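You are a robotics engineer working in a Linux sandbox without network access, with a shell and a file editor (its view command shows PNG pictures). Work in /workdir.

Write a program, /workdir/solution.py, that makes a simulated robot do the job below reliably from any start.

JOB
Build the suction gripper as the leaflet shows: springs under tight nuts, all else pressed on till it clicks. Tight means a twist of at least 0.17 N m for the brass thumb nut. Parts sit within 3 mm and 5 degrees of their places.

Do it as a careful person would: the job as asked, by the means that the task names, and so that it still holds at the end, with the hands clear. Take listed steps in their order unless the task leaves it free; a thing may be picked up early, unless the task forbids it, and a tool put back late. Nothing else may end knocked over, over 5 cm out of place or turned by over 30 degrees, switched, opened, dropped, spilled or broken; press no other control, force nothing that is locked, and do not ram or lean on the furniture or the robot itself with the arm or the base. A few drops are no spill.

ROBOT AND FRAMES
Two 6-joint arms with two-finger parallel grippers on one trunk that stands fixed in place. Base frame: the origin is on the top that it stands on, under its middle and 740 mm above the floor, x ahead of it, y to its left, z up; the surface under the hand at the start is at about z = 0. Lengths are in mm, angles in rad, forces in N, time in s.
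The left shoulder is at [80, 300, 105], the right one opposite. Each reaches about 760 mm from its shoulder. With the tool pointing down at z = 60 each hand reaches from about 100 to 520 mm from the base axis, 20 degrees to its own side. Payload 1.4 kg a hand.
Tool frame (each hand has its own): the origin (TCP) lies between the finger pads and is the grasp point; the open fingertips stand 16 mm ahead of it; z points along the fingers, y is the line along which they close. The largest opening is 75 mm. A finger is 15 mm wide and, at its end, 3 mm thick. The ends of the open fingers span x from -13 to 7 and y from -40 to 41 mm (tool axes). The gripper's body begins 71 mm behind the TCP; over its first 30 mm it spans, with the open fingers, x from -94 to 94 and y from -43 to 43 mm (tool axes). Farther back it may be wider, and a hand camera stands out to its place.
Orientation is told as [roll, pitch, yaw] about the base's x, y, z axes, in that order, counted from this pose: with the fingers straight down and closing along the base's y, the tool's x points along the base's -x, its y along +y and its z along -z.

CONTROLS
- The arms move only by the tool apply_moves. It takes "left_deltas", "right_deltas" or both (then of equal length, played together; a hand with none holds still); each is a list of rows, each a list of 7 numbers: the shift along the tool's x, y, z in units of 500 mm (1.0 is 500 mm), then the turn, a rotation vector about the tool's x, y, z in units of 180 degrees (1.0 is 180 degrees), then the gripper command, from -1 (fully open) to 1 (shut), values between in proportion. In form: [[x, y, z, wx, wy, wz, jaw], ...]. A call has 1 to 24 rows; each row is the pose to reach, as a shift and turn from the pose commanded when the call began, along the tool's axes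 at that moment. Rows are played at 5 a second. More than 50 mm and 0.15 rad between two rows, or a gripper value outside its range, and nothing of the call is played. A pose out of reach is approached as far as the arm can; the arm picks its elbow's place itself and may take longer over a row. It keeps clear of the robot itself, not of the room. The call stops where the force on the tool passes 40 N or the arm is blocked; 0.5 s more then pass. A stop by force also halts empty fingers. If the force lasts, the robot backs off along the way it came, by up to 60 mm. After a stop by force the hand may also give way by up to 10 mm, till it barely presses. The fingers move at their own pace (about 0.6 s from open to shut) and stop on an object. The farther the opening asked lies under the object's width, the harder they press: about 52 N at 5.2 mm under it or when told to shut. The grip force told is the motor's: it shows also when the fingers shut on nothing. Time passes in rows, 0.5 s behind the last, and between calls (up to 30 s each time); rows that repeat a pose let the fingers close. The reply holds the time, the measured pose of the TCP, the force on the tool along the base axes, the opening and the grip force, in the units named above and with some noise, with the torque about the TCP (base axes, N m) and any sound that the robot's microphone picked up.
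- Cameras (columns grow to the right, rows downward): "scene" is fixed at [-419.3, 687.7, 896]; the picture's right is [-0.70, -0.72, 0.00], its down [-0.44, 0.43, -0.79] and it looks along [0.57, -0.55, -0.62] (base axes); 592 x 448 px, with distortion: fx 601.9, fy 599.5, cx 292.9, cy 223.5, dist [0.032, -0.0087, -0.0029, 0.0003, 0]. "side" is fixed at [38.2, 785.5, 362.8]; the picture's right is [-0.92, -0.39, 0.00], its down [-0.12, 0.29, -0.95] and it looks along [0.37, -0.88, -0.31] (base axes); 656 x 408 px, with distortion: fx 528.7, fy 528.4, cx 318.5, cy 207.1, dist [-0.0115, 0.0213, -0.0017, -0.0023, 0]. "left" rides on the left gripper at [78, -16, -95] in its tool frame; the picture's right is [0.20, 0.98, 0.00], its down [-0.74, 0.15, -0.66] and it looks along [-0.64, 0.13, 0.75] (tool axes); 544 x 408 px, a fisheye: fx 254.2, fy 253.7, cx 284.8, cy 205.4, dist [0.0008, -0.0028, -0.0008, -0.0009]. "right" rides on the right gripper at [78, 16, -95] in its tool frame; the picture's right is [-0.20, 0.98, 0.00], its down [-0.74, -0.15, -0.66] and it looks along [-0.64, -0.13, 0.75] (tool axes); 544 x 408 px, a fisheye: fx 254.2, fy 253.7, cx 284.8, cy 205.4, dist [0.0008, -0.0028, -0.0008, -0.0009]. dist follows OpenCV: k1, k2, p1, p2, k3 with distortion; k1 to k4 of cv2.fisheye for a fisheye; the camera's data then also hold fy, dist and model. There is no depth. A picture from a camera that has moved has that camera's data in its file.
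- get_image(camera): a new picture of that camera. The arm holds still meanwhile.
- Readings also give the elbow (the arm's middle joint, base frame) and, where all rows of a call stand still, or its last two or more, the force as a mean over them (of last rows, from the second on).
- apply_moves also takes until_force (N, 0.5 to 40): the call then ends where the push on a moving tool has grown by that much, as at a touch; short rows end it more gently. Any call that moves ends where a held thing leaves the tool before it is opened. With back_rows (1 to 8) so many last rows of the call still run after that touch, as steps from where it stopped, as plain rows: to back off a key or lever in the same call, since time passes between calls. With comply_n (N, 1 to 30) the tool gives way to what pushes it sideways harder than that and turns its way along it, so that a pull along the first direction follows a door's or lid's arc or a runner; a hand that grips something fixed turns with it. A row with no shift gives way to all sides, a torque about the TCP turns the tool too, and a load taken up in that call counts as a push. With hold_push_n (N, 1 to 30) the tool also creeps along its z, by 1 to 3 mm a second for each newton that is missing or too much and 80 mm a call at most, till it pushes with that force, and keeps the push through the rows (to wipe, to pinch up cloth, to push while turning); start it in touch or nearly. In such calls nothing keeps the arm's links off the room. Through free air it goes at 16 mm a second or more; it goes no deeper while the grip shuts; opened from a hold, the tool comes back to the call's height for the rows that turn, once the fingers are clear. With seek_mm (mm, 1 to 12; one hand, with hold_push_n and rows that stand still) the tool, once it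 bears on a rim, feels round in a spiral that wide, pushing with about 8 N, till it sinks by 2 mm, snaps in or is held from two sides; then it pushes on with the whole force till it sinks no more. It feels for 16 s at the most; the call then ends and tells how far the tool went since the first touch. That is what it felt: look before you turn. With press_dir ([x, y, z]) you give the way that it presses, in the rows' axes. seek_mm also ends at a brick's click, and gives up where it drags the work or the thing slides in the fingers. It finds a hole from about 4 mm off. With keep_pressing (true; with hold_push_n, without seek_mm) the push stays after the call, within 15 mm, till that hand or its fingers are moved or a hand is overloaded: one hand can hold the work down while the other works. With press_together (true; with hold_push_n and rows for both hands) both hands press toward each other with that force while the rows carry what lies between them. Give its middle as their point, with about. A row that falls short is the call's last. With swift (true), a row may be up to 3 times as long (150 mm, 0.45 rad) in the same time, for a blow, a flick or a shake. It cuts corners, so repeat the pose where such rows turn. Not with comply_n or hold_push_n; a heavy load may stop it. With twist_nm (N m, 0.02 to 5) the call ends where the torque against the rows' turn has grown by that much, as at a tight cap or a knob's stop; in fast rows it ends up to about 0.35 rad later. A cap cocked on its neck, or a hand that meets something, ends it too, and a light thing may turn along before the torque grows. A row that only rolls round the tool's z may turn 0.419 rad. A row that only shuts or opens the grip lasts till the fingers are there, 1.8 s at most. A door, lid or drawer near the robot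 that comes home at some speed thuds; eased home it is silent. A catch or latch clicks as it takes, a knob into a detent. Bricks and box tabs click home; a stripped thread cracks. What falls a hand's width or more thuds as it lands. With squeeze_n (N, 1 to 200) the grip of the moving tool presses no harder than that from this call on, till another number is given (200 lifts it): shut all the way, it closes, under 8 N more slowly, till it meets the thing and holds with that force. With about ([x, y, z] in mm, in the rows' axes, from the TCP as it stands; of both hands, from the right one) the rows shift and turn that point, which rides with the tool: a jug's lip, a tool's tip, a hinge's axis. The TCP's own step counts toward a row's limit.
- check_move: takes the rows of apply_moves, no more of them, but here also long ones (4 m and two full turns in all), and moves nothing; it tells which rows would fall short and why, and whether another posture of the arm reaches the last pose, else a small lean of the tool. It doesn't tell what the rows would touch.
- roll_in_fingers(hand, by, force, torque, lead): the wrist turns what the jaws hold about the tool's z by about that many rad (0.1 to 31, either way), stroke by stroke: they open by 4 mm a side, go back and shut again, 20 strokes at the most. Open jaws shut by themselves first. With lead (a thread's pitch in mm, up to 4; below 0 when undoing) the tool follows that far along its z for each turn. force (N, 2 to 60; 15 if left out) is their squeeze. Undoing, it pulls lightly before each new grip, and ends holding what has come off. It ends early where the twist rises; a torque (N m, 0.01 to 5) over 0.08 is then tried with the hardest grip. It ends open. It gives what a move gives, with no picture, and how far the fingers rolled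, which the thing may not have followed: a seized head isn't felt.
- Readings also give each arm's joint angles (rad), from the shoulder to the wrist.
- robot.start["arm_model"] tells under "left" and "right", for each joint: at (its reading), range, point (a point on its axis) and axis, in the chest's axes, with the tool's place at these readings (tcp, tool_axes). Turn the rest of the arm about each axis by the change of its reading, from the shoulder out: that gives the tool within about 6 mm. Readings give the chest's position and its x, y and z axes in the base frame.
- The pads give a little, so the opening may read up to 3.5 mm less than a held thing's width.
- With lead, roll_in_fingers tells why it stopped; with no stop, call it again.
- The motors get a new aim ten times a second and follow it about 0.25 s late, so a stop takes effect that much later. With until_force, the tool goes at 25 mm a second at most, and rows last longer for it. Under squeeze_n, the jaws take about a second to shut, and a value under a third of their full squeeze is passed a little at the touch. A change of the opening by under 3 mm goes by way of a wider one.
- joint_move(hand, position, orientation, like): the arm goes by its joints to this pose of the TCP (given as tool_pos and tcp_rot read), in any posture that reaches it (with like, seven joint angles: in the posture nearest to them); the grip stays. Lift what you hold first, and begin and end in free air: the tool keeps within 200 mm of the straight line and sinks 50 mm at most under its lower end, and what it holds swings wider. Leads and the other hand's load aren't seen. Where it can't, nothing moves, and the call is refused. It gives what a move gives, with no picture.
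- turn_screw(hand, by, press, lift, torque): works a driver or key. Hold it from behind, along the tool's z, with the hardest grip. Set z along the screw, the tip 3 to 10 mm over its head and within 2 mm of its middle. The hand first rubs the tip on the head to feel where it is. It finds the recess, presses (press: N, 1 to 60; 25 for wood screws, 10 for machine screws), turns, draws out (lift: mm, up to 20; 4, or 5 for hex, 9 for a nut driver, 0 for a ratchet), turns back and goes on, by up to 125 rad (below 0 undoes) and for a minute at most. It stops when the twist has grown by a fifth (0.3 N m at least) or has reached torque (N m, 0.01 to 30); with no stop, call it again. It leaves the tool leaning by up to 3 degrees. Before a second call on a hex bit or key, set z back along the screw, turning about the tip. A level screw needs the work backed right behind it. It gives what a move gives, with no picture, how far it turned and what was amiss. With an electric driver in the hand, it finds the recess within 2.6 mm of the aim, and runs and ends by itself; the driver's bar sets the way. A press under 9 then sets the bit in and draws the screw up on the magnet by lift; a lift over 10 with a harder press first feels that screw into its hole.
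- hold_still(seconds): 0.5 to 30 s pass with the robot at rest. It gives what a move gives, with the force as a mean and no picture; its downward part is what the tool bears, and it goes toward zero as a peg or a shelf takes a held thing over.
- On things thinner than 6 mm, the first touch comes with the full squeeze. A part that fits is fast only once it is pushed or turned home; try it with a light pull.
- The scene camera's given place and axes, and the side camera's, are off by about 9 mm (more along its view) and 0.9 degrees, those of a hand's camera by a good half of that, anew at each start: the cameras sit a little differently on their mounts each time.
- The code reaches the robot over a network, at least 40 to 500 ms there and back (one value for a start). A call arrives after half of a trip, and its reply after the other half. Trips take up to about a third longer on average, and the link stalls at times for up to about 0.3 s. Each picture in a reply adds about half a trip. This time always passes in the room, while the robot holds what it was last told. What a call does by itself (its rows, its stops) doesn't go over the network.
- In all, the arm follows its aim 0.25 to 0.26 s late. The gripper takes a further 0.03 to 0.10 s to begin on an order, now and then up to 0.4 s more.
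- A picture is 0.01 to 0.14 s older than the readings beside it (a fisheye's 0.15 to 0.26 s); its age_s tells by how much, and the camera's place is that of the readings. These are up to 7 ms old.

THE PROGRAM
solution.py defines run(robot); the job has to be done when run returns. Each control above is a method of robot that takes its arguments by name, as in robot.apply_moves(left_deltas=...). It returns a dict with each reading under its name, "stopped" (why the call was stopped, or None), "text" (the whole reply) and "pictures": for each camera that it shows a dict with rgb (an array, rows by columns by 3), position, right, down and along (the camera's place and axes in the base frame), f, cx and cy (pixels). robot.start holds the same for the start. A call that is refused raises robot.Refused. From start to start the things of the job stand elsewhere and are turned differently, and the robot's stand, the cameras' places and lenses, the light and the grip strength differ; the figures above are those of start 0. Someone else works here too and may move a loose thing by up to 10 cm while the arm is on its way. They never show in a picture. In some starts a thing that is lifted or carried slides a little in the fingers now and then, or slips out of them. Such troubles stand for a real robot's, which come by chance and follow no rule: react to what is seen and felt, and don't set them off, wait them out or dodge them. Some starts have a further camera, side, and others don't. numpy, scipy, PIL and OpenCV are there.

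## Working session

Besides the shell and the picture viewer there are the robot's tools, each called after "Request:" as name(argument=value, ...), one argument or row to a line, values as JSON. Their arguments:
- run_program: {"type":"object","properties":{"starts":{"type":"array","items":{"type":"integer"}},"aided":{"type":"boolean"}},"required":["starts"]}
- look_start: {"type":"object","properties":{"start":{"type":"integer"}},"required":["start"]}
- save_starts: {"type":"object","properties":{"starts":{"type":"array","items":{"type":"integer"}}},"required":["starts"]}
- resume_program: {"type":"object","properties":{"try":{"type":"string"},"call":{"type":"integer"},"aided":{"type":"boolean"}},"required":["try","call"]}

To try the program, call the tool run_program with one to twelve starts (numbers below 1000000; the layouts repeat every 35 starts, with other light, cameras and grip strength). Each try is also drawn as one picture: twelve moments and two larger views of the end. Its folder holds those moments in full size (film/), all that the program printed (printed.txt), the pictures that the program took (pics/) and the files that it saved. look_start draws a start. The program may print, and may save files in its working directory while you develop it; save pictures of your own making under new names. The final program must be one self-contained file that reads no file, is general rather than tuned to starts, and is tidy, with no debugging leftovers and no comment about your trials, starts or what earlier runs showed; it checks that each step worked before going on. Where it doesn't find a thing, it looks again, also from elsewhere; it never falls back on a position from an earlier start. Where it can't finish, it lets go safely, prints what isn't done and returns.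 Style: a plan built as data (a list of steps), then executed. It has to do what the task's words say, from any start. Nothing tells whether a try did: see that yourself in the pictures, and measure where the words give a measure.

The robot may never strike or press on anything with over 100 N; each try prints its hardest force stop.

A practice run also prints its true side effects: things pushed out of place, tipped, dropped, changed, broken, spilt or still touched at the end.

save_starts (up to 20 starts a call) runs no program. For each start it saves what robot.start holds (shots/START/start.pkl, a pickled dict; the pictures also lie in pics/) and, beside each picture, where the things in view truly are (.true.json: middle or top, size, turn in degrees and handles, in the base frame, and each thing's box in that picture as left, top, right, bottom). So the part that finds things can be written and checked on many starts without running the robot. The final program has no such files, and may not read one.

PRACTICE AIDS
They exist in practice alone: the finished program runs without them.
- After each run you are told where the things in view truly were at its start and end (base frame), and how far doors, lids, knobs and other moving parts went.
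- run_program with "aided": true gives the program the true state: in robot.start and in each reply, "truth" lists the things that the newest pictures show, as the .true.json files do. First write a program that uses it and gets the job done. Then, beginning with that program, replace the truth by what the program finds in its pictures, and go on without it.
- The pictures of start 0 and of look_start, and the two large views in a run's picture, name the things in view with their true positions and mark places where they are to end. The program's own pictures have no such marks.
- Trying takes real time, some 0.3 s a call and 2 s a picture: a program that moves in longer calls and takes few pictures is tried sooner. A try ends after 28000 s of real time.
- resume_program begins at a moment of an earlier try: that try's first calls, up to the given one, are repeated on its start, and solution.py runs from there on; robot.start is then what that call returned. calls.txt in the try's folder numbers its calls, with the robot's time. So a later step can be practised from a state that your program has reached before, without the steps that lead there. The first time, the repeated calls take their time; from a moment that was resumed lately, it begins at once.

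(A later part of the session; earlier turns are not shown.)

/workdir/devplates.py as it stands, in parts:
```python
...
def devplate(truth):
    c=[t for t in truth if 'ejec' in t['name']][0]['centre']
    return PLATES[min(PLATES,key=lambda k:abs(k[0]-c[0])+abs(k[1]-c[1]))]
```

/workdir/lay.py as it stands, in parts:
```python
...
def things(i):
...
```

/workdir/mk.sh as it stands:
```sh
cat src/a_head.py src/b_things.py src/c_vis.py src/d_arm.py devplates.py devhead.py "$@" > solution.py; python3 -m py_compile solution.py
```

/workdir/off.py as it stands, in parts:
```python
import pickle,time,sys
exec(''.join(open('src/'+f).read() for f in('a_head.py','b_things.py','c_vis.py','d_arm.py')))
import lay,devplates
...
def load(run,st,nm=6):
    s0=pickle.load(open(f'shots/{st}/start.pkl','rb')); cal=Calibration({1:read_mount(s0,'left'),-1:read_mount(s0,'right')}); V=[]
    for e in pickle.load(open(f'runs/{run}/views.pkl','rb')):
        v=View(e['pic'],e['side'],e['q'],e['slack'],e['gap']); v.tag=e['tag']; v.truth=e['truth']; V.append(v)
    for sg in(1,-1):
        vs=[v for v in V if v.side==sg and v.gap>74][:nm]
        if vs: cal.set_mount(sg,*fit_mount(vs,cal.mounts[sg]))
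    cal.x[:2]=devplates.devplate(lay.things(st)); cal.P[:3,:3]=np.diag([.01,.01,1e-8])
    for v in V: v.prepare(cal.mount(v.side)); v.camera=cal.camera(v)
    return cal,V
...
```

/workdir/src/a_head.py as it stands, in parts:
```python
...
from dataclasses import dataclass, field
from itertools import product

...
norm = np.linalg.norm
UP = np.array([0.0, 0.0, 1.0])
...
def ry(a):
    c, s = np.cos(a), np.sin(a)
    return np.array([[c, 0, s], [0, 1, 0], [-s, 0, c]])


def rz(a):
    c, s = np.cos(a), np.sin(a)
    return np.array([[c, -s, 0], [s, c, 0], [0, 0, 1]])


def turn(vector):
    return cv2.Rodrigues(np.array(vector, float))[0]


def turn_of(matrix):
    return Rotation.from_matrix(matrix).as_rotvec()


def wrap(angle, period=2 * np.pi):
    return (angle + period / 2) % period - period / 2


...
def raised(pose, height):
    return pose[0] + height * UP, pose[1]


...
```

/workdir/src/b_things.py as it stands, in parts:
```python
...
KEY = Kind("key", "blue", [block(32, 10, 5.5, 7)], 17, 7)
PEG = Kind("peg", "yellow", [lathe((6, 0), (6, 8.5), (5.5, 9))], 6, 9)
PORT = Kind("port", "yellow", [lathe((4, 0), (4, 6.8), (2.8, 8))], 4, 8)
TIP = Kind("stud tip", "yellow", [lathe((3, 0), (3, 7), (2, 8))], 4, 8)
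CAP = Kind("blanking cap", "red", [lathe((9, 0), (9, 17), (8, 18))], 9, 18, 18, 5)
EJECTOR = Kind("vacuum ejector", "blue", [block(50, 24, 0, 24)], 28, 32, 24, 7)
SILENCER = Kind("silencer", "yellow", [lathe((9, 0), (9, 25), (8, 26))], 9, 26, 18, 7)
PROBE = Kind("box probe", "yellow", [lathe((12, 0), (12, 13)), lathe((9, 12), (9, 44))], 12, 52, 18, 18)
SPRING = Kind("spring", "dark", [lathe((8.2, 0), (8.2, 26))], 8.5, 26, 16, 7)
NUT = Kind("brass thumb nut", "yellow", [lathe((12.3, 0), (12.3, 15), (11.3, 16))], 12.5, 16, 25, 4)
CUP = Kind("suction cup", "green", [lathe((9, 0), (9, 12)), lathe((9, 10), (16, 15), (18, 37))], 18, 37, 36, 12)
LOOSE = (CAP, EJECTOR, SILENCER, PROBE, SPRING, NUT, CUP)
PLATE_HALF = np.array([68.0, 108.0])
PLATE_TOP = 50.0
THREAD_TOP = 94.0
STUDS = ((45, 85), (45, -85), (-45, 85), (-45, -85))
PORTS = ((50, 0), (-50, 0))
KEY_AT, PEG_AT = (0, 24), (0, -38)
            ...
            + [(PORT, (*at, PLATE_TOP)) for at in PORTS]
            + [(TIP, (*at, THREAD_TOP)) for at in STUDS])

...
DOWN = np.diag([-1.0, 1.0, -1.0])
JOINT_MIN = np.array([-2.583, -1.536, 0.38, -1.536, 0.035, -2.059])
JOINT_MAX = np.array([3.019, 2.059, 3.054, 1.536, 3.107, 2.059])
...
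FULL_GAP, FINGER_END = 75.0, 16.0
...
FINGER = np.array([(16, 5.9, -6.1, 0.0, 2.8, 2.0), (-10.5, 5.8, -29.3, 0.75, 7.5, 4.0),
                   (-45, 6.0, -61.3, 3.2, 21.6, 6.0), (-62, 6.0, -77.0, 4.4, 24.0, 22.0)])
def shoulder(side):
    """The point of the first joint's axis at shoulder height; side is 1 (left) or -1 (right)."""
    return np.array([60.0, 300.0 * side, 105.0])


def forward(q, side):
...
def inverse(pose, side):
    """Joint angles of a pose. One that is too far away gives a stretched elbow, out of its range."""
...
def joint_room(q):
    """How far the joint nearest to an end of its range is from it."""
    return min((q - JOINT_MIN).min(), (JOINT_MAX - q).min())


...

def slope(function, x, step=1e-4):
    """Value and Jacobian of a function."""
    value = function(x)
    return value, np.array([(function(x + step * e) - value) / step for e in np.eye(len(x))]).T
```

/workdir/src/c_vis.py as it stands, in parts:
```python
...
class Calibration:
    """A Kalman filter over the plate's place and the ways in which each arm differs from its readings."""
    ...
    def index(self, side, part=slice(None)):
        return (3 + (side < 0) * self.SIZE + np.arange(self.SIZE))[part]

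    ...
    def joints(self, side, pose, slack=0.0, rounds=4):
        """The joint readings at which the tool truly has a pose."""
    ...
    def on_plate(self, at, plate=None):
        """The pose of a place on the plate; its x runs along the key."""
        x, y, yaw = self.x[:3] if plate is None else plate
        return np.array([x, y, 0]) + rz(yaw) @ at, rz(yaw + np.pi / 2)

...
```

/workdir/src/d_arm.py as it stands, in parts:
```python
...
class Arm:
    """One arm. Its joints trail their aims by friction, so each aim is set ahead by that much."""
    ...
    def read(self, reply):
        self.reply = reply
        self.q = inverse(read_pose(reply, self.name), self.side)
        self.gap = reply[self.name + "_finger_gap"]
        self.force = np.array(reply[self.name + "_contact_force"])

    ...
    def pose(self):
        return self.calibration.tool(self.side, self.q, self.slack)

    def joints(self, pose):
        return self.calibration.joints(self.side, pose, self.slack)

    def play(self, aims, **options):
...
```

View /workdir/v/a.png

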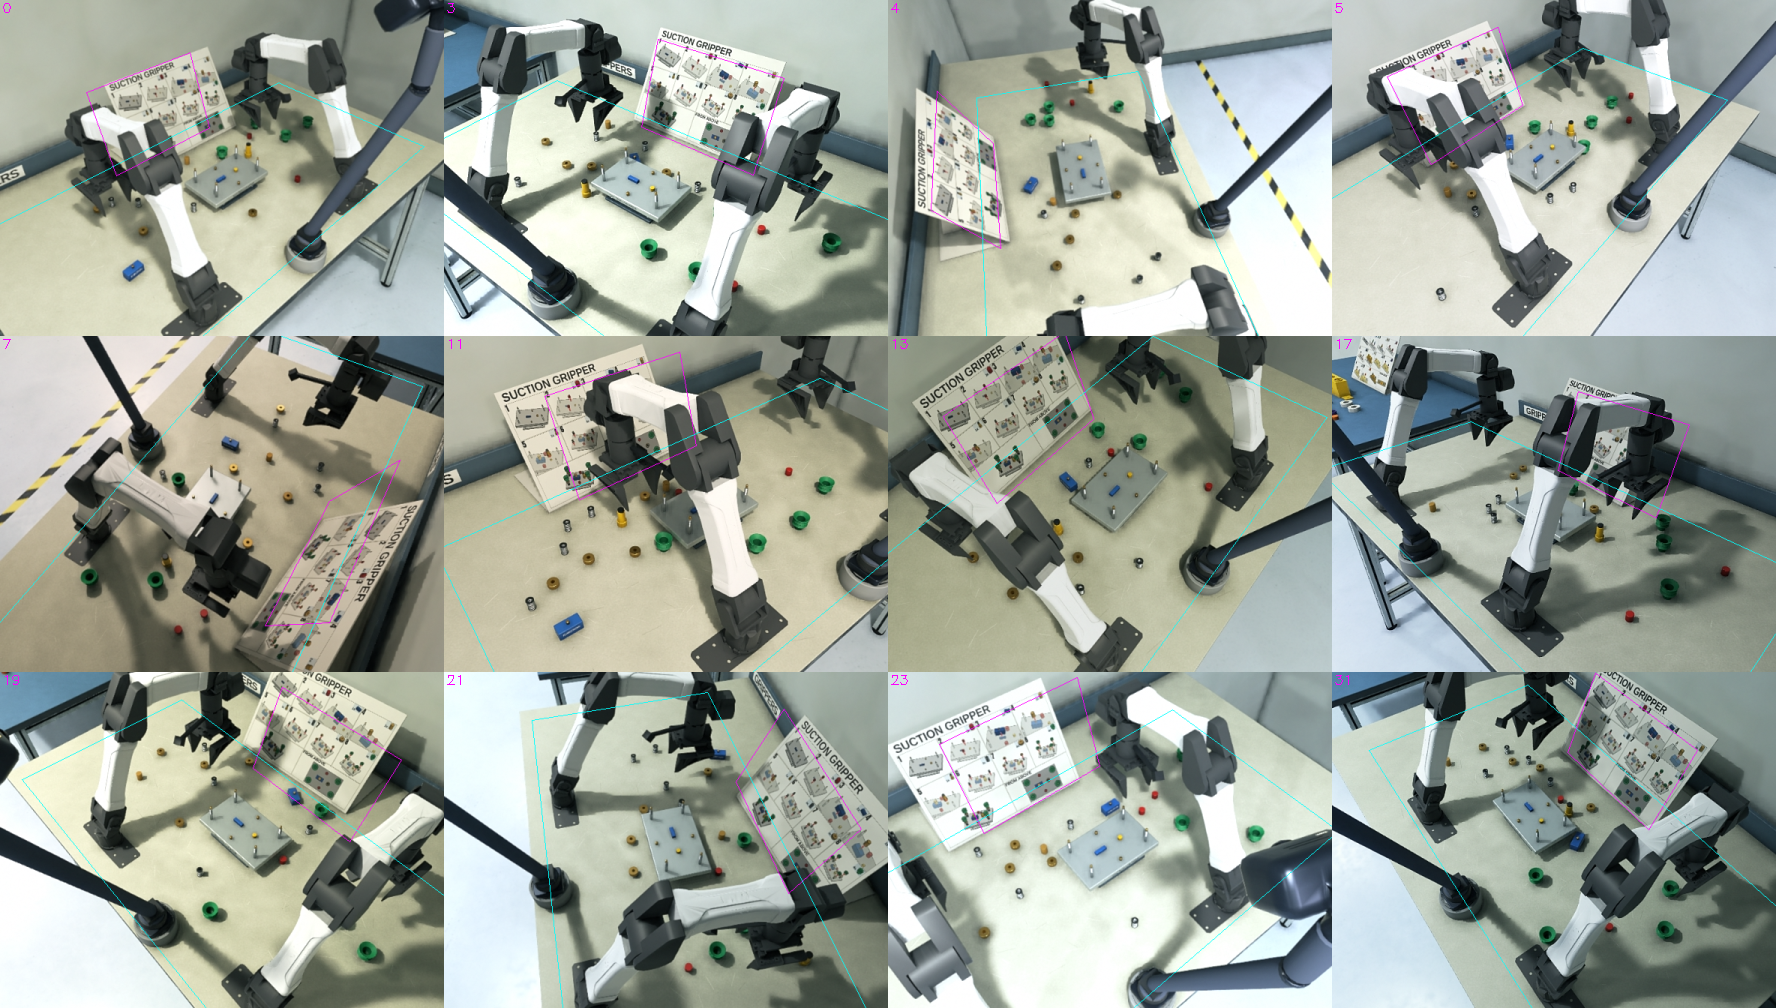

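```bash
cd /workdir; cat > t13.py <<'E'
from off import *
def hand_points(gap, side):
    points = []
    for z in np.r_[16:-30:-6, -32:-63:-10]:
        front, back, inner, outer, rear = (np.interp(-z, -FINGER[:, 0], column) for column in FINGER.T[1:])
        for share in np.linspace(0, 1, int((front - back) / 12) + 2):
            x = front + share * (back - front)
            points += [(x, way * (gap / 2 + y), z) for way in (1, -1) for y in (inner, outer + share * (rear - outer))]
    points += product(np.linspace(-94, 6, 8), np.linspace(-48, 48, 7), (-66,))
    points += product((-94, -44, 6), (-48, 0, 48), (-110, -160))
    points += product((62, 78, 94), np.array([-16, 0, 16]) - 16 * side, (-78, -112))
    return np.array(points,float)
D=[(17,7),(21,5),(20,13),(20,6),(19,11),(19,10),(14,11),(19,5),(16,5),(20,6),(17,10),(19,11),(10,4),(16,12),(13,5),(19,11),(16,4),(17,6)]
H=hand_points(75,-1); print(len(H))
for (lean,spin,z),(row,sh) in zip(product((-.3,0,.25),(0,.7,1.4),(25,100)),D):
    r=290-10*row+sh; p=np.array([60+r,-300,z]); R=ry(-lean)@rz(spin)@DOWN; q=inverse((p,R),-1)
    P=H@R.T+p; S=shoulder(-1)+20*rz(q[0])[:,0]; u=rz(q[0])@ry(q[1])@UP
    d=P-shoulder(-1); d[:,2]=np.maximum(d[:,2],0); t=np.clip((P-S)@u,0,264); e=norm(P-S-t[:,None]*u,axis=1)
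    print(lean,spin,z,r,q,norm(d,axis=1).min().round(),H[norm(d,axis=1).argmin()],e.min().round(),H[e.argmin()],t[e.argmin()].round())
E
timeout 100 python3 t13.py
```

```text
340
-0.3 0 25 127 [ 0.    0.01  2.33  1.1   1.57 -0.  ] 64.0 [ 94.   0. -78.] 40.0 [ 94.   0. -78.] 23.0
-0.3 0 100 85 [ 0.   -0.27  2.25  1.46  1.57 -0.  ] 84.0 [ 5.9 37.5 16. ] 24.0 [ 94.   0. -78.] 94.0
-0.3 0.7 25 103 [ 0.15 -0.12  2.44  1.12  1.53 -0.55] 57.0 [ 94.  32. -78.] 43.0 [ 78.  32. -78.] 15.0
-0.3 0.7 100 96 [ 0.16 -0.26  2.23  1.47  1.52 -0.55] 68.0 [ 5.9 40.3 16. ] 50.0 [ 5.9 40.3 16. ] 0.0
-0.3 1.4 25 111 [ 0.25 -0.2   2.47  1.16  1.5  -1.16] 67.0 [ 5.9 40.3 16. ] 51.0 [  6.    60.09 -52.  ] 0.0
-0.3 1.4 100 110 [ 0.26 -0.3   2.23  1.5   1.5  -1.16] 66.0 [ 5.9 40.3 16. ] 48.0 [ 5.9 40.3 16. ] 0.0
0 0 25 161 [ 0.   -0.18  2.39  0.92  1.57 -0.  ] 67.0 [ 94.   0. -78.] 47.0 [ 94.   0. -78.] 0.0
0 0 100 105 [ 0.   -0.49  2.29  1.34  1.57 -0.  ] 74.0 [ 94.   0. -78.] 26.0 [ 94.   0. -78.] 69.0
0 0.7 25 135 [ 0.17 -0.33  2.5   0.97  1.57 -0.53] 56.0 [ 94.  32. -78.] 46.0 [ 94.  32. -78.] 0.0
0 0.7 100 96 [ 0.22 -0.56  2.32  1.37  1.57 -0.48] 70.0 [ 5.81 44.56 -8.  ] 40.0 [ 94.  32. -78.] 75.0
0 1.4 25 130 [ 0.31 -0.46  2.58  1.02  1.57 -1.09] 69.0 [  6.   61.5 -62. ] 53.0 [  6.   61.5 -62. ] 0.0
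0 1.4 100 111 [ 0.35 -0.58  2.34  1.39  1.57 -1.05] 63.0 [  5.89  51.33 -26.  ] 46.0 [  5.86  48.88 -20.  ] 0.0
0.25 0 25 194 [ 0.   -0.3   2.47  0.72  1.57 -0.  ] 75.0 [  94.    0. -112.] 55.0 [  94.    0. -112.] 0.0
0.25 0 100 142 [ 0.   -0.59  2.32  1.16  1.57 -0.  ] 57.0 [ 94.   0. -78.] 36.0 [ 94.   0. -78.] 33.0
0.25 0.7 25 165 [ 0.18 -0.47  2.58  0.79  1.61 -0.53] 60.0 [  94.   32. -112.] 49.0 [  94.   32. -112.] 0.0
0.25 0.7 100 111 [ 0.27 -0.75  2.39  1.26  1.64 -0.44] 59.0 [ 78.  32. -78.] 37.0 [ 94.  32. -78.] 54.0
0.25 1.4 25 134 [ 0.41 -0.73  2.71  0.94  1.67 -1.  ] 59.0 [  6.   61.5 -62. ] 44.0 [   6.   48. -110.] 0.0
0.25 1.4 100 126 [ 0.44 -0.77  2.42  1.26  1.68 -0.97] 63.0 [  6.    60.09 -52.  ] 47.0 [  5.98  57.87 -42.  ] 0.0
```

```bash
cd /workdir; python3 - <<'E'
s=open('src/b_things.py').read()
s=s.replace('''def slope(''','''@cache
def hand_points(gap, side):
    """Points all over the fingers, the gripper's body and the camera, in the tool's frame."""
    points = []
    for z in np.r_[16:-30:-6, -32:-63:-10]:
        front, back, inner, outer, rear = (np.interp(-z, -FINGER[:, 0], column) for column in FINGER.T[1:])
        for share in np.linspace(0, 1, int((front - back) / 12) + 2):
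            points += [(front + share * (back - front), way * (gap / 2 + y), z)
                       for way in (1, -1) for y in (inner, outer + share * (rear - outer))]
    points += product(np.linspace(-94, 6, 8), np.linspace(-48, 48, 7), (-68,))
    points += product((-94, -44, 6), (-48, 0, 48), (-110, -160))
    points += product((62, 78, 94), np.array([-16, 0, 16]) - 16 * side, (-78, -112))
    return np.array(points, float)


def body_room(q, side, gap):
    """How far the hand is from its own arm's base and upper arm."""
    p, R = forward(q, side)
    points = (hand_points(gap, side) @ R.T + p - shoulder(side)) @ rz(-side * q[0])
    base = np.hypot(np.hypot(points[:, 0], points[:, 1]), np.maximum(points[:, 2], 0)) - 67
    points = (points - (20, 0, 0)) @ ry(q[1])
    link = np.hypot(np.hypot(points[:, 0], points[:, 1]), np.minimum(points[:, 2], 0)) - 47
    return min(base.min(), link.min())


def attitude(yaw, lean):
    """The tool pointing down, or by lean towards the direction yaw, with its fingers closing level."""
    return rz(yaw) @ ry(-lean) @ DOWN


def heading(side, p):
    return np.arctan2(*(p[:2] - shoulder(side)[:2])[::-1])


def distance(side, p):
    return norm(p[:2] - shoulder(side)[:2])


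def slope(''')
s=s.replace('THREAD_TOP = 94.0','STUD_TOP = 102.0').replace('(TIP, (*at, THREAD_TOP))','(TIP, (*at, STUD_TOP - TIP.height))')
open('src/b_things.py','w').write(s)
s=open('src/a_head.py').read()
s=s.replace('from itertools','from functools import cache\nfrom itertools')
open('src/a_head.py','w').write(s)
s=open('src/d_arm.py').read()
s=s.replace('''    def joints(self, pose):
        return self.calibration.joints(self.side, pose, self.slack)
''','''    def joints(self, pose, rounds=3):
        return self.calibration.joints(self.side, pose, self.slack, rounds)

    def eased(self, pose):
        """The joints for a pose, with the tool tipped outward as far as it takes to reach it."""
        across = rz(heading(self.side, pose[0])) @ (0, -1, 0)
        for tip in np.arange(0, 1.3, 0.04):
            tipped = pose[0], turn(tip * across) @ pose[1]
            q = self.joints(tipped, 1)
            if q[3] < JOINT_MAX[3] - 0.045 and q[2] > JOINT_MIN[2] + 0.1:
                break
        return np.clip(self.joints(tipped), JOINT_MIN + 0.03, JOINT_MAX - 0.03)
''')
open('src/d_arm.py','w').write(s)
E
cat > src/e_bench.py <<'E'
# ---------------------------------------------------------------- what is on the bench

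@dataclass(eq=False)
class Part:
    kind: Kind
    pose: tuple
    seat: tuple = None        # its place on the plate, once it is on
    seen_from: float = 1e3    # distance of the view that gave its pose

    @property
    def middle(self):
        return self.pose[0] + self.pose[1][:, 2] * self.kind.height / 2

    def posts(self):
        """Upright cylinders that take it in: x, y, radius, top."""
        p, R = self.pose
        if self.kind is EJECTOR:
            return [(*(p + R @ (x, 0, 12))[:2], 15, self.middle[2] + 16) for x in (-15, 0, 15)]
        upright = abs(R[2, 2])
        reach = max(self.kind.height / 2 - 0.6 * self.kind.radius, 0)
        top = self.middle[2] + upright * self.kind.height / 2 + np.sqrt(max(1 - upright ** 2, 0)) * self.kind.radius
        return [(*(self.middle + R[:, 2] * z)[:2], self.kind.radius, top)
                for z in ((0,) if upright > 0.95 else (-reach, 0, reach))]


class Bench:
    """The plate, the parts and whatever else the hands must keep clear of."""

    def __init__(self, calibration):
        self.calibration = calibration
        self.parts = []

    def loose(self, kind=None):
        return [part for part in self.parts if part.seat is None and kind in (None, part.kind)]

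    def posts(self, skip=None):
        mast = (0, 0, 58, 1000)
        studs = [(*self.calibration.on_plate((*at, 0))[0][:2], 4.5, STUD_TOP) for at in STUDS]
        return np.array([mast] + studs + [post for part in self.parts if part is not skip for post in part.posts()])

    def gaps(self, points, posts):
        """How far each point is from the posts and the plate."""
        beside = np.hypot(points[:, :1] - posts[:, 0], points[:, 1:2] - posts[:, 1]) - posts[:, 2]
        local = abs(self.from_plate(points)[:, :2]) - PLATE_HALF
        plate = np.maximum(np.hypot(*np.maximum(local, 0).T) + np.minimum(local.max(1), 0), points[:, 2] - PLATE_TOP)
        return np.minimum(np.maximum(beside, points[:, 2:] - posts[:, 3]).min(1), plate)

    def leaflet_gaps(self, points):
        """The leaflet's board leans back somewhere behind the plate."""
        x, y, z = self.from_plate(points).T
        return np.maximum(258 + 0.3 * z - x, abs(y) - 340)

    def from_plate(self, points):
        x, y, yaw = self.calibration.x[:3]
        return (points - (x, y, 0)) @ rz(yaw)


E
cat > src/f_plan.py <<'E'
# ---------------------------------------------------------------- choosing grasps

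@dataclass(frozen=True)
class Step:
    """One part of the leaflet: what goes where on the plate, over a pin how long, and how it is made fast."""
    kind: Kind
    seat: tuple
    pin: float
    fasten: str

    def __str__(self):
        return f"{self.kind.name} at ({self.seat[0]}, {self.seat[1]}) on the plate"


@dataclass
class Carry:
    """A way to take a part from where it is to a goal."""
    cost: float
    arm: Arm
    part: Part
    grasp: tuple      # the tool's pose
    opening: float
    goal: tuple       # the part's pose
    final: bool


def pinch_pose(kind, p, yaw, lean, forward_by=0.0):
    """The tool's pose that holds a part standing at p."""
    R = attitude(yaw, lean)
    return p + (kind.pinch + 4 * abs(np.sin(lean))) * UP - R @ (forward_by - 1.5, 0, FINGER_END), R


class Planner:
    LEANS = (0.1, 0.0, 0.2, 0.3, -0.15, 0.4, -0.3, 0.5, -0.45, 0.6, 0.7, 0.8)
    SPINS = sorted(np.linspace(-2.2, 2.2, 23), key=abs)
    RELAY_COST = 2.5

    def __init__(self, bench, arms):
        self.bench, self.arms = bench, arms
        self.failed = []    # tool poses that did not work out

    def cost(self, arm, pose, opening, posts, rise):
        """How awkward it is to come straight down to a pose from rise above it."""
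        if joint_room(inverse(pose, arm.side)) < -0.15:
            return np.inf
        q = arm.joints(pose, 1)
        room = min(joint_room(q), joint_room(arm.joints(raised(pose, rise), 1)))
        if room < 0.05:
            return np.inf
        points = hand_points(opening, arm.side) @ pose[1].T + pose[0]
        clear = min(self.bench.gaps(points, posts).min(), body_room(q, arm.side, opening) + 4, points[60:, 2].min())
        if clear < 1.5:
            return np.inf
        tried = sum(norm(p - pose[0]) < 25 and norm(turn_of(R.T @ pose[1])) < 0.3 for p, R in self.failed)
        return (max(10 - clear, 0) ** 2 / 12 + 5 * max(0.15 - room, 0) + 4 * tried
                + max(10 - self.bench.leaflet_gaps(points).min(), 0) / 5
                + max(distance(arm.side, pose[0]) - 420, 0) / 200)

    def holds(self, arm, kind, pose, lean, posts, rise, spare):
        """The best way to hold a standing part, for each of its widths: width -> (cost, yaw, tool pose, opening)."""
        p, R = pose
        ahead, own = heading(arm.side, p), np.arctan2(R[1, 0], R[0, 0])
        if kind is EJECTOR:
            ways = [(wrap(own + k * np.pi / 2 - ahead), 50 if k % 2 else kind.width) for k in range(4)]
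        else:
            ways = [(spin, kind.width) for spin in self.SPINS]
        best = {}
        for spin, width in ways:
            for penalty, extra, forward_by in ((0, spare, 0), (0.8, 11, 0), (1.3, 11, 4)):
                penalty += 0.15 * spin ** 2 + 0.5 * (width > kind.width)
                if penalty < best.get(width, (np.inf,))[0]:
                    tool, opening = pinch_pose(kind, p, ahead + spin, lean, forward_by), min(width + extra, FULL_GAP)
                    cost = penalty + self.cost(arm, tool, opening, posts, rise)
                    if cost < best.get(width, (np.inf,))[0]:
                        best[width] = cost, ahead + spin, tool, opening
        return best

    def carry(self, arm, part, goal, rise, final, limit=np.inf):
        """The best way for an arm to take a standing part to a goal, if one costs less than limit."""
        if max(distance(arm.side, part.pose[0]), distance(arm.side, goal[0])) > 680:
            return None
        posts, best = self.bench.posts(part), None
        for lean in self.LEANS:
            leaning = (10 if final else 5) * (lean - 0.1) ** 2
            if leaning >= limit:
                continue
            puts = self.holds(arm, part.kind, goal, lean, posts, rise, 14)
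            takes = puts and self.holds(arm, part.kind, part.pose, lean, posts, part.kind.height, 20)
            for width in puts.keys() & takes.keys():
                (take, yaw, grasp, opening), (put, new_yaw, _, _) = takes[width], puts[width]
                if leaning + take + put < limit:
                    limit = leaning + take + put
                    best = Carry(limit, arm, part, grasp, opening, (goal[0], rz(new_yaw - yaw) @ part.pose[1]), final)
        return best

    def free_spots(self, part, sides, near):
        """Places on the table with room around them that suit the given arms, the best first."""
        spots = np.array(list(product(range(130, 500, 15), range(-480, 481, 15), (0,))), float)
        room = np.minimum(self.bench.gaps(spots, self.bench.posts(part)), self.bench.leaflet_gaps(spots) - 40)
        cost = np.maximum(75 - room, 0) ** 2 + norm(spots - near, axis=1)
        for side in sides:
            far = norm((spots - shoulder(side))[:, :2], axis=1)
            cost += 0.2 * np.maximum(far - 380, 0) ** 2 + np.maximum(240 - far, 0) ** 2
        chosen = []
        for spot in spots[np.argsort(cost)[:150]]:
            if all(norm(spot - other) > 40 for other in chosen):
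                chosen.append(spot)
        return chosen[:4]

    def relay(self, arm, part, taker, limit):
        """The best way to set a part down where the taker can pick it up easily."""
        for spot in self.free_spots(part, {arm.side, taker.side}, part.pose[0]):
            way = self.carry(arm, part, (spot, rz(heading(taker.side, spot))), part.kind.height, False, limit)
            if way:
                return way
        return None

    def choose(self, step, parts):
        """The next carry for a step: straight to its seat or, if that is much harder, by way of the table."""
        seat, best = self.bench.calibration.on_plate(step.seat), None
        for arm, part in product(self.arms, parts):
            best = self.carry(arm, part, seat, step.pin + 14, True, best.cost if best else np.inf) or best
        taker = min(self.arms, key=lambda arm: distance(arm.side, seat[0]))
        for arm, part in product(self.arms, parts):
            extra = self.RELAY_COST * (1 + 3 * part.relays)
            if not best or best.cost > extra:
                way = self.relay(arm, part, taker, best.cost - extra if best else np.inf)
                if way:
                    best, way.cost = way, way.cost + extra
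        return best


def leaflet_steps(bench):
    """The leaflet as a list. Of like seats, those far from the parts come first, while there is most choice."""
    def each(kind, places, height, pin, fasten):
        parts = [part.middle for part in bench.loose(kind)]
        steps = [Step(kind, (*at, height), pin, fasten) for at in places]
        return sorted(steps, key=lambda s: -sum(abs(p[1] - bench.calibration.on_plate(s.seat)[0][1]) for p in parts))

    return (each(CAP, PORTS, PLATE_TOP, PORT.height, "press")
            + each(EJECTOR, [KEY_AT], PLATE_TOP, KEY.height, "press")
            + each(SILENCER, [KEY_AT], EJECTOR_TOP, PORT.height, "press")
            + each(PROBE, [PEG_AT], PLATE_TOP, PEG.height, "press")
            + each(SPRING, STUDS, PLATE_TOP, STUD_TOP - PLATE_TOP, "lower")
            + each(NUT, STUDS, SPRING_TOP, STUD_TOP - SPRING_TOP, "screw")
            + each(CUP, STUDS, STUD_TOP - TIP.height, TIP.height, "press"))


E
python3 - <<'E'
s=open('/workdir/src/b_things.py').read()
s=s.replace('STUD_TOP = 102.0','STUD_TOP = 102.0\nEJECTOR_TOP = PLATE_TOP + 24\nSPRING_TOP = PLATE_TOP + SPRING.height\nTHREAD_LENGTH, THREAD_PITCH = 7.5, 1.25')
open('/workdir/src/b_things.py','w').write(s)
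s=open('/workdir/src/e_bench.py').read()
s=s.replace("gave its pose\n","gave its pose\n    relays: int = 0           # how often it has been set down on the way\n")
open('/workdir/src/e_bench.py','w').write(s)
s=open('/workdir/off.py').read()
s=s.replace("for f in('a_head.py','b_things.py','c_vis.py','d_arm.py')","for f in sorted(os.listdir('src'))").replace('import pickle,','import os,pickle,')
open('/workdir/off.py','w').write(s)
E
cat > t14.py <<'E'
from off import *
K={k.name:k for k in LOOSE}
class Rb: pass
rng=np.random.default_rng(int(sys.argv[1]))
for st in range(int(sys.argv[2]),int(sys.argv[3])):
    r=Rb(); r.start=pickle.load(open(f'shots/{st}/start.pkl','rb')); cal=Calibration({}); cal.x[:2]=devplates.devplate(lay.things(st))
    for s in(1,-1): cal.x[cal.index(s)[3]]=rng.uniform(-.085,.085)
    b=Bench(cal); arms=[Arm(r,s,cal) for s in(1,-1)]; pl=Planner(b,arms)
    b.parts=[Part(K[t['name']],(np.array([*t['centre'][:2],0.]),rz(np.radians(t['yaw'])))) for t in lay.things(st)]
    out=[]; t0=time.time()
    for step in leaflet_steps(b):
        for k in range(3):
            if not b.loose(step.kind): break
            c=pl.choose(step,b.loose(step.kind))
            if not c: out.append('NONE:%s%s'%(step.kind.name,[b.from_plate(p.pose[0]) for p in b.loose(step.kind)])); break
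            lean=np.arcsin(-c.grasp[1][2,0])
            out.append('%s%s%.0f'%('' if c.final else '>',c.arm.name[0],lean*10)+('(%.1f %s)'%(c.cost,b.from_plate(c.part.pose[0])[:2]) if c.cost>(2.5 if c.final else 5) else ''))
            c.part.pose=c.goal; c.part.relays+=1
            if c.final: c.part.seat=step.seat; break
    print(st,'%.0fs'%(time.time()-t0),' '.join(out),flush=True)
E
export OPENBLAS_NUM_THREADS=1; (timeout 550 python3 t14.py 0 0 18 > v/o1.txt 2>&1 & timeout 550 python3 t14.py 1 18 35 > v/o2.txt 2>&1; wait); cat v/o1.txt v/o2.txt
```

```text
0 21s r1 r-0 l1 >r4 >r1(10.0 [ 105. -250.]) >r1(17.5 [ 105. -250.]) r1 >l1 r1 >l1 r1 l2 l-0 r2 r3 l2 l1 r3 r2 r2
1 32s >r1 r1(2.6 [ -45. -205.]) >r6(7.0 [ 261. -318.]) r-0 l2 >l1 >l1(10.0 [-150.  110.]) >l1(17.5 [-150.  110.]) l3 >l1 r2 r1 >r-0 l2 >l5 l2 r2 r2 l3 l2 r4 r3 r4
2 14s r-0 r-0 l1 >l1 >l1(10.0 [-195.  125.]) >l1(17.5 [-195.  125.]) r3 r3 r3 l2 l1 r1 l3 l2 l5 r3 r2 r2
3 15s >r1 l1 r-0 l-0 >l2 >l1(10.0 [ 90. 355.]) >l1(17.5 [ 90. 355.]) l2 r2 l2 l1 l1 l3 l2 l1 l-0 l1 r4 r2
4 13s r-0 >r3 r-0 r-0 >r1 >r1(10.0 [-15. 205.]) >r1(17.5 [-15. 205.]) r1 r-0 r-0 r1 >l1 r-0 r1 r-0 r2 r-0 r1 r1 r1
5 22s >r1 l-0 r-0 l2 >l1 >l1(10.0 [140. 270.]) >l1(17.5 [140. 270.]) r1 r2 l2 l1 l-0 l3 l2 l-0 r-3(3.0 [  15. -125.]) l1 r3 r2
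6 14s >r1 l-0 >r1 l-0 l-0 >l1 >l1(10.0 [ 30. 220.]) >l1(17.5 [ 30. 220.]) l1 r2 l1 l1 l-0 l3 l2 l2 l-0 l1 l1 r3
7 16s r-0 r-0 l1 >l1 >l1(10.0 [-130.  160.]) >l1(17.5 [-130.  160.]) r1 r1 >l1 r1 l2 l1 r1 r1 l2 l1 l2 l1 r1
8 22s r1(2.6 [  75. -365.]) >r2 r-0 r-0 >r5 >r1(10.0 [  0. 220.]) >r1(17.5 [  0. 220.]) r5 r1 r2 r-2(2.6 [-98.  11.]) >l3 r-0 r1 r1 r-0 l4 r1 r1 r1
9 18s >r1 l1 r1 l-0 >l1 >l1(10.0 [-30. 250.]) >l1(17.5 [-30. 250.]) r2 r2 l2 l1 l2 l3 l2 l2 l1 l4 r4 r4
10 18s r-0 r-0 r-0 >r1 >r1(10.0 [  90. -180.]) >r1(17.5 [  90. -180.]) r2 r1 r1 r3 r4(3.0 [159. 150.]) r1 r2 l4 l3 r2 r2 r2
11 9s l-0 >r1 l-0 l-0 >l1 >l1(10.0 [-30. 270.]) >l1(17.5 [-30. 270.]) l1 l1 l1 l1 l1 l2 l1 l1 l1 l1 l1 l1
12 13s r1 r-0 l1 >l1 >l1(10.0 [-150.   50.]) >l1(17.5 [-150.   50.]) r3 r1 r1 l2 l1 r1 r1 l2 r2 r3 r2 r4
13 16s r-0 r-0 l-0 >l1 >l1(10.0 [-145.   35.]) >l1(17.5 [-145.   35.]) l2 r-0 r-0 l1 l-0 r2 l3 l1 l1 r2 r1 r1
14 12s r1(2.5 [ 214. -400.]) r-0 r1 >l1 >l1(10.0 [ 35. 240.]) >l1(17.5 [ 35. 240.]) r1 r2 l2 l1 l-0 r1 l2 l1 l1 r3 r2 r1
15 15s r-0 r-0 l1 >r1 >l1(10.0 [-160.  175.]) >l1(17.5 [-160.  160.]) r1 r1 r-0 l2 l1 r2 l4 l2 l1 r2 r2 r2
16 17s >r1 l1 r-0 r3(3.6 [122.  -9.]) >l4 >l1(10.0 [-150.   25.]) >l1(17.5 [-150.   25.]) r1 r2 l2 l2 l2 l3 l2 l2 l1 l1 r4 r2
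17 15s r-0 >r2 r-0 r3 >l1 >l1(10.0 [-195.  175.]) >l1(17.5 [-195.  175.]) r1 r1 r-0 r2 r1 r1 r-0 l3 l2 r3 r2 r3
18 20s >r1 l1 >r5 l-0 l-0 >l2 >l1(10.0 [ 90. 220.]) >l1(17.5 [ 90. 220.]) r7(5.4 [ -10. -119.]) r1 l2 l1 l1 r2 l2 l2 l3 r2 l2 l1
19 18s >r7 l1 >r6(6.9 [ 260. -240.]) l-0 l5(5.0 [209.   6.]) >l1 >l1(10.0 [-75. 385.]) >l1(17.5 [-75. 385.]) r1 r1 r1 l2 l1 l3 l2 l2 l3 l2 r4 r2
20 18s >r1 l1 r1(2.5 [ 152. -215.]) l-0 >l1 >l1(10.0 [ 15. 280.]) >l1(17.5 [ 15. 280.]) r2 l3 l2 l2 l3 l3 l2 l2 l2 l2 r4 r5
21 17s >r1 l-0 r1(2.6 [ 96. -99.]) >l5 l-0 >l1 >l1(10.0 [ 90. 295.]) >l1(17.5 [ 90. 295.]) r3 l3 l1 l1 l-0 r2 l2 l1 l1 l3 r4 l4
22 24s >r1 l1 >r2 l-0 l-0 >r3 >l1(10.0 [-145.   60.]) >l1(17.5 [-145.   60.]) r1 r1 l2 l-0(2.8 [245. 357.]) >r-2 l-0 r2 l2 l1 l1 r4 r3 r2
23 15s r-0 r-0 r-0 >r2 >l1(10.0 [-90. 180.]) >l1(17.5 [-90. 180.]) r3 r1 r1 l3 l3 r1 r4 l3 l3 r2 r1 r2
24 20s >r2 r-0 >r3 r-0 r3 >l1 >l1(10.0 [-150.  150.]) >l1(17.5 [-150.  150.]) r1 r-0 r-0 >l1 r1 l2 r1 r1 r1 r1 r2 r1 r1
25 22s r-0 r-0 r-0 >r2 >r1(10.0 [  90. -195.]) >r1(17.5 [  90. -195.]) r1 r1 >l1 r-0 >l1 r2 l4(3.0 [204. 238.]) r1 r1 r3 l3 r2 r1 r1
26 20s >r1 l1 >l3 l-0 r2 >l1 >l1(10.0 [105. 265.]) >l1(17.5 [105. 265.]) l2 l3 l2 l2 r4(3.6 [206. -81.]) r2 l2 l2 l1 l2 l2 r3
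27 15s r1 r1(2.6 [  84. -329.]) >r5 r-0 >r1 >r1(10.0 [ 30. 175.]) >r1(17.5 [ 30. 175.]) r1 r1 r2 r3 >r5 r1 r1 r1 r1 r1 r2 r1 r3
28 21s r1 >r2 r-0 l2(2.7 [106.  89.]) >l1 >l1(10.0 [-150.   65.]) >l1(17.5 [-150.   65.]) r1 r1 >l1 r1 l2 r4(3.0 [196. -26.]) r2 l4 l2 l2 l2 r2 r1
29 13s r-0 r-0 r-0 >r1 >r1(10.0 [-150.   45.]) >r1(17.5 [-150.   45.]) r1 r-0 r-0 r3 l2 r1 r1 r1 l2 r1 r1 r-0
30 11s r-0 r-0 l2 >l1 >l1(10.0 [-150.  100.]) >l1(17.5 [-150.  100.]) r1 r1 r3 l2 l1 r2 l1 r1 r1 r2 r1 r-0
31 10s l-0 >r1 l-0 l1 >l1 >l1(10.0 [-70. 380.]) >l1(17.5 [-70. 380.]) l1 l2 l1 l-0 l-0 l2 l1 l1 l1 l1 l3 r2
32 20s r-0 r-0(2.7 [ 201. -211.]) r5(5.4 [168.  82.]) >l1 >l1(10.0 [-195.  125.]) >l1(17.5 [-195.  125.]) r1 r1 >l1 r-0 l2 l-0 r1 r3 l2 l2 l3 r2 r2
33 22s >r1 r1(2.5 [ -15. -190.]) r-0(3.1 [  31. -125.]) r1 >l1 >l1(10.0 [-210.  125.]) >l1(17.5 [-210.  125.]) r1 r2 r2 l2 l3 r2 l4 l2 l1 r3 r2 r3
34 17s r-0 r-0 >l3 r-0 >l1 >l1(10.0 [-120.  180.]) >l1(17.5 [-120.  180.]) r3 r-0 r-0 l3(2.7 [182. 278.]) l4(3.1 [220. 230.]) r1 r1 l3 l2 r2 r1 r1
```

```bash
cd /workdir; python3 - <<'E'
s=open('/workdir/src/e_bench.py').read()
s=s.replace('''            return [(*(p + R @ (x, 0, 12))[:2], 15, self.middle[2] + 16) for x in (-15, 0, 15)]
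''','''            body = [p + R @ (x, 0, 12) for x in (-15, 0, 15)]
            return [(x, y, 15, z + (9 if self.seat else 14)) for x, y, z in body]
''')
s=s.replace('''        plate = np.maximum(np.hypot(*np.maximum(local, 0).T) + np.minimum(local.max(1), 0), points[:, 2] - PLATE_TOP)
''','''        plate = np.maximum(np.hypot(*np.maximum(local, 0).T) + np.minimum(local.max(1), 0), points[:, 2] - PLATE_TOP + 4)
''').replace('"""How far each point is from the posts and the plate."""','"""How far each point is from the posts and the plate, whose top counts as a little lower to allow work on it."""')
open('/workdir/src/e_bench.py','w').write(s)
E
export OPENBLAS_NUM_THREADS=1; (timeout 550 python3 t14.py 2 0 18 > v/o1.txt 2>&1 & timeout 550 python3 t14.py 3 18 35 > v/o2.txt 2>&1; wait); cat v/o1.txt v/o2.txt
```

```text
0 7s r1 r1 l2 r4 r1 r2 l4 l2 l2 r2 r3 l2 l2 r3 r2 r2
1 14s r1 r5(6.3 [ 261. -318.]) l1 r2 l2 r1 l4 l5(2.7 [244. 168.]) >r-0 l1 r2 r1 l2 l1 r4 r2 r4
2 6s r1 r1 l1 l2 r3 r3 l4 l2 l1 r1 l4 l2 l5 r3 r2 r2
3 6s r3 r2 l-0 l2 l2 r3 l2 l2 l2 l3 l2 l2 l2 l2 r4 r3
4 6s r1 r4 r1 r1 r1 r1 r1 r1 r4 r1 r-0 r3 r-0 r1 r1 r2
5 9s r1 r1 l2 l1 r1 r2 l2 l1 l-0 l3 l2 l1 r-3(3.0 [  15. -125.]) l1 r3 r2
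6 4s r2 r1 l1 l1 l2 r2 l2 l1 l1 l3 l2 l2 l-2 l2 l1 r2
7 5s r1 r1 l2 l2 r1 r1 l5 l2 l2 r1 r1 l2 l1 r2 r1 r1
8 7s r1 r1 r1 r5(2.5 [221. 230.]) r5 r1 r2 r4 l4 r1 r1 r1 l4 r1 r1 r1
9 6s r3 r1 l1 l1 r2 r2 l2 l2 l2 l3 l2 l1 l1 l4 r4 r4
10 7s r1 r1 r1 r1 r2 r1 r1 r2 r3 r1 r2 l4 l2 r2 r1 r1
11 2s l1 r3 l1 l1 l1 l1 l1 l1 l1 l1 l1 l1 l1 l1 l1 l-2
12 7s r1 r2 l2 l2 r2 r1 r1 l2 l1 r1 r1 l2 r1 r3 r2 r4
13 6s r1 r-0 l2 l1 l2 r1 r1 l2 l1 r2 l3 l2 l1 r2 r2 r1
14 6s r1 r1 r1 l1 r1 r3 l3 l2 l1 r2 l3 l2 l1 r4 r3 r2
15 6s r1 r1 l2 r1 r1 r1 r-0 r1 l2 r2 r4 l2 l2 r1 r1 r1
16 4s r2 r1 l1 l3 r1 r2 l2 l1 l1 l3 l2 l1 l1 l4 r4 r2
17 7s r1 r2 r3 r2 r1 r1 r1 r2 r1 r1 r-0 l3 l2 r3 r2 r3
18 11s r3 r5(2.6 [ 236. -336.]) l1 l2 r-2(4.8 [ -10. -119.]) r2 l2 l2 l2 r2 l2 l2 l3 r3 l2 l2
19 8s l1(2.7 [  23. -125.]) r5(5.9 [ 260. -240.]) l4(2.6 [209.   6.]) l1 r1 r2 l2 l1 l4 l3 l2 l1 l1 l1 r4 r2
20 8s r2 r1 l1 l1 r2 l3 l2 l2 l3 l3 l2 l2 l2 l2 r4 r4
21 5s r3 r1 l5 l2 r3 l3 l2 l1 l2 r2 l2 l1 l3 l3 r4 l4
22 12s r1 r2 l1 r3 r1 r2 l-2 l-0 r-3(3.6 [  -1. -123.]) r2 l2 l1 l1 r4 r3 r2
23 7s r1 r1 r1 r2 r4 r1 r1 r3 l4 r1 r4 l4 l3 r2 r1 r2
24 6s r2 r3 r3 r1 r1 r1 r1 l4 l2 r1 r1 r2 r2 r2 r1 r1
25 8s r1 r1 r1 r2 r1 r1 r5 l3 l3 r1 r1 l3 l3 r1 r1 r1
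26 6s r2 l3 r2 l1 l1 l3 l2 l2 r4 r2 l2 l2 l1 l2 l2 r3
27 6s r1 r1 r5(2.5 [175. 222.]) r1 r1 r1 r2 r3 r5 r1 r1 r1 r1 r2 r1 r3
28 7s r1 r1 l2 l2 r1 r1 r3 l3 l2 r1 l4 l3 l3 l3 r2 r-0
29 8s r1 r1 r1 r1 r-0 r1 r1 r3 l3 r1 r1 r2 l3 r2 r2 r2
30 6s r1 r1 l2 l2 r1 r1 r3 l2 l1 r2 l1 r1 r1 r2 r1 r-0
31 2s l1 r1 l1 l1 l1 l2 l1 l1 l1 l2 l1 l1 l1 l1 l3 r2
32 7s r1 r2 l6(7.3 [168.  82.]) l2 r1 r1 l4 l3 l-0 r1 r3 l3 l2 l3 r2 r3
33 9s r1 r-0 r2 l2 r1 r2 r3 l2 l4 r2 l4 l2 l1 r4 r2 r3
34 7s r1 r1 r1 r1 r2 r1 r1 l3 l4 r1 r1 l3 l2 r1 r1 r1
```

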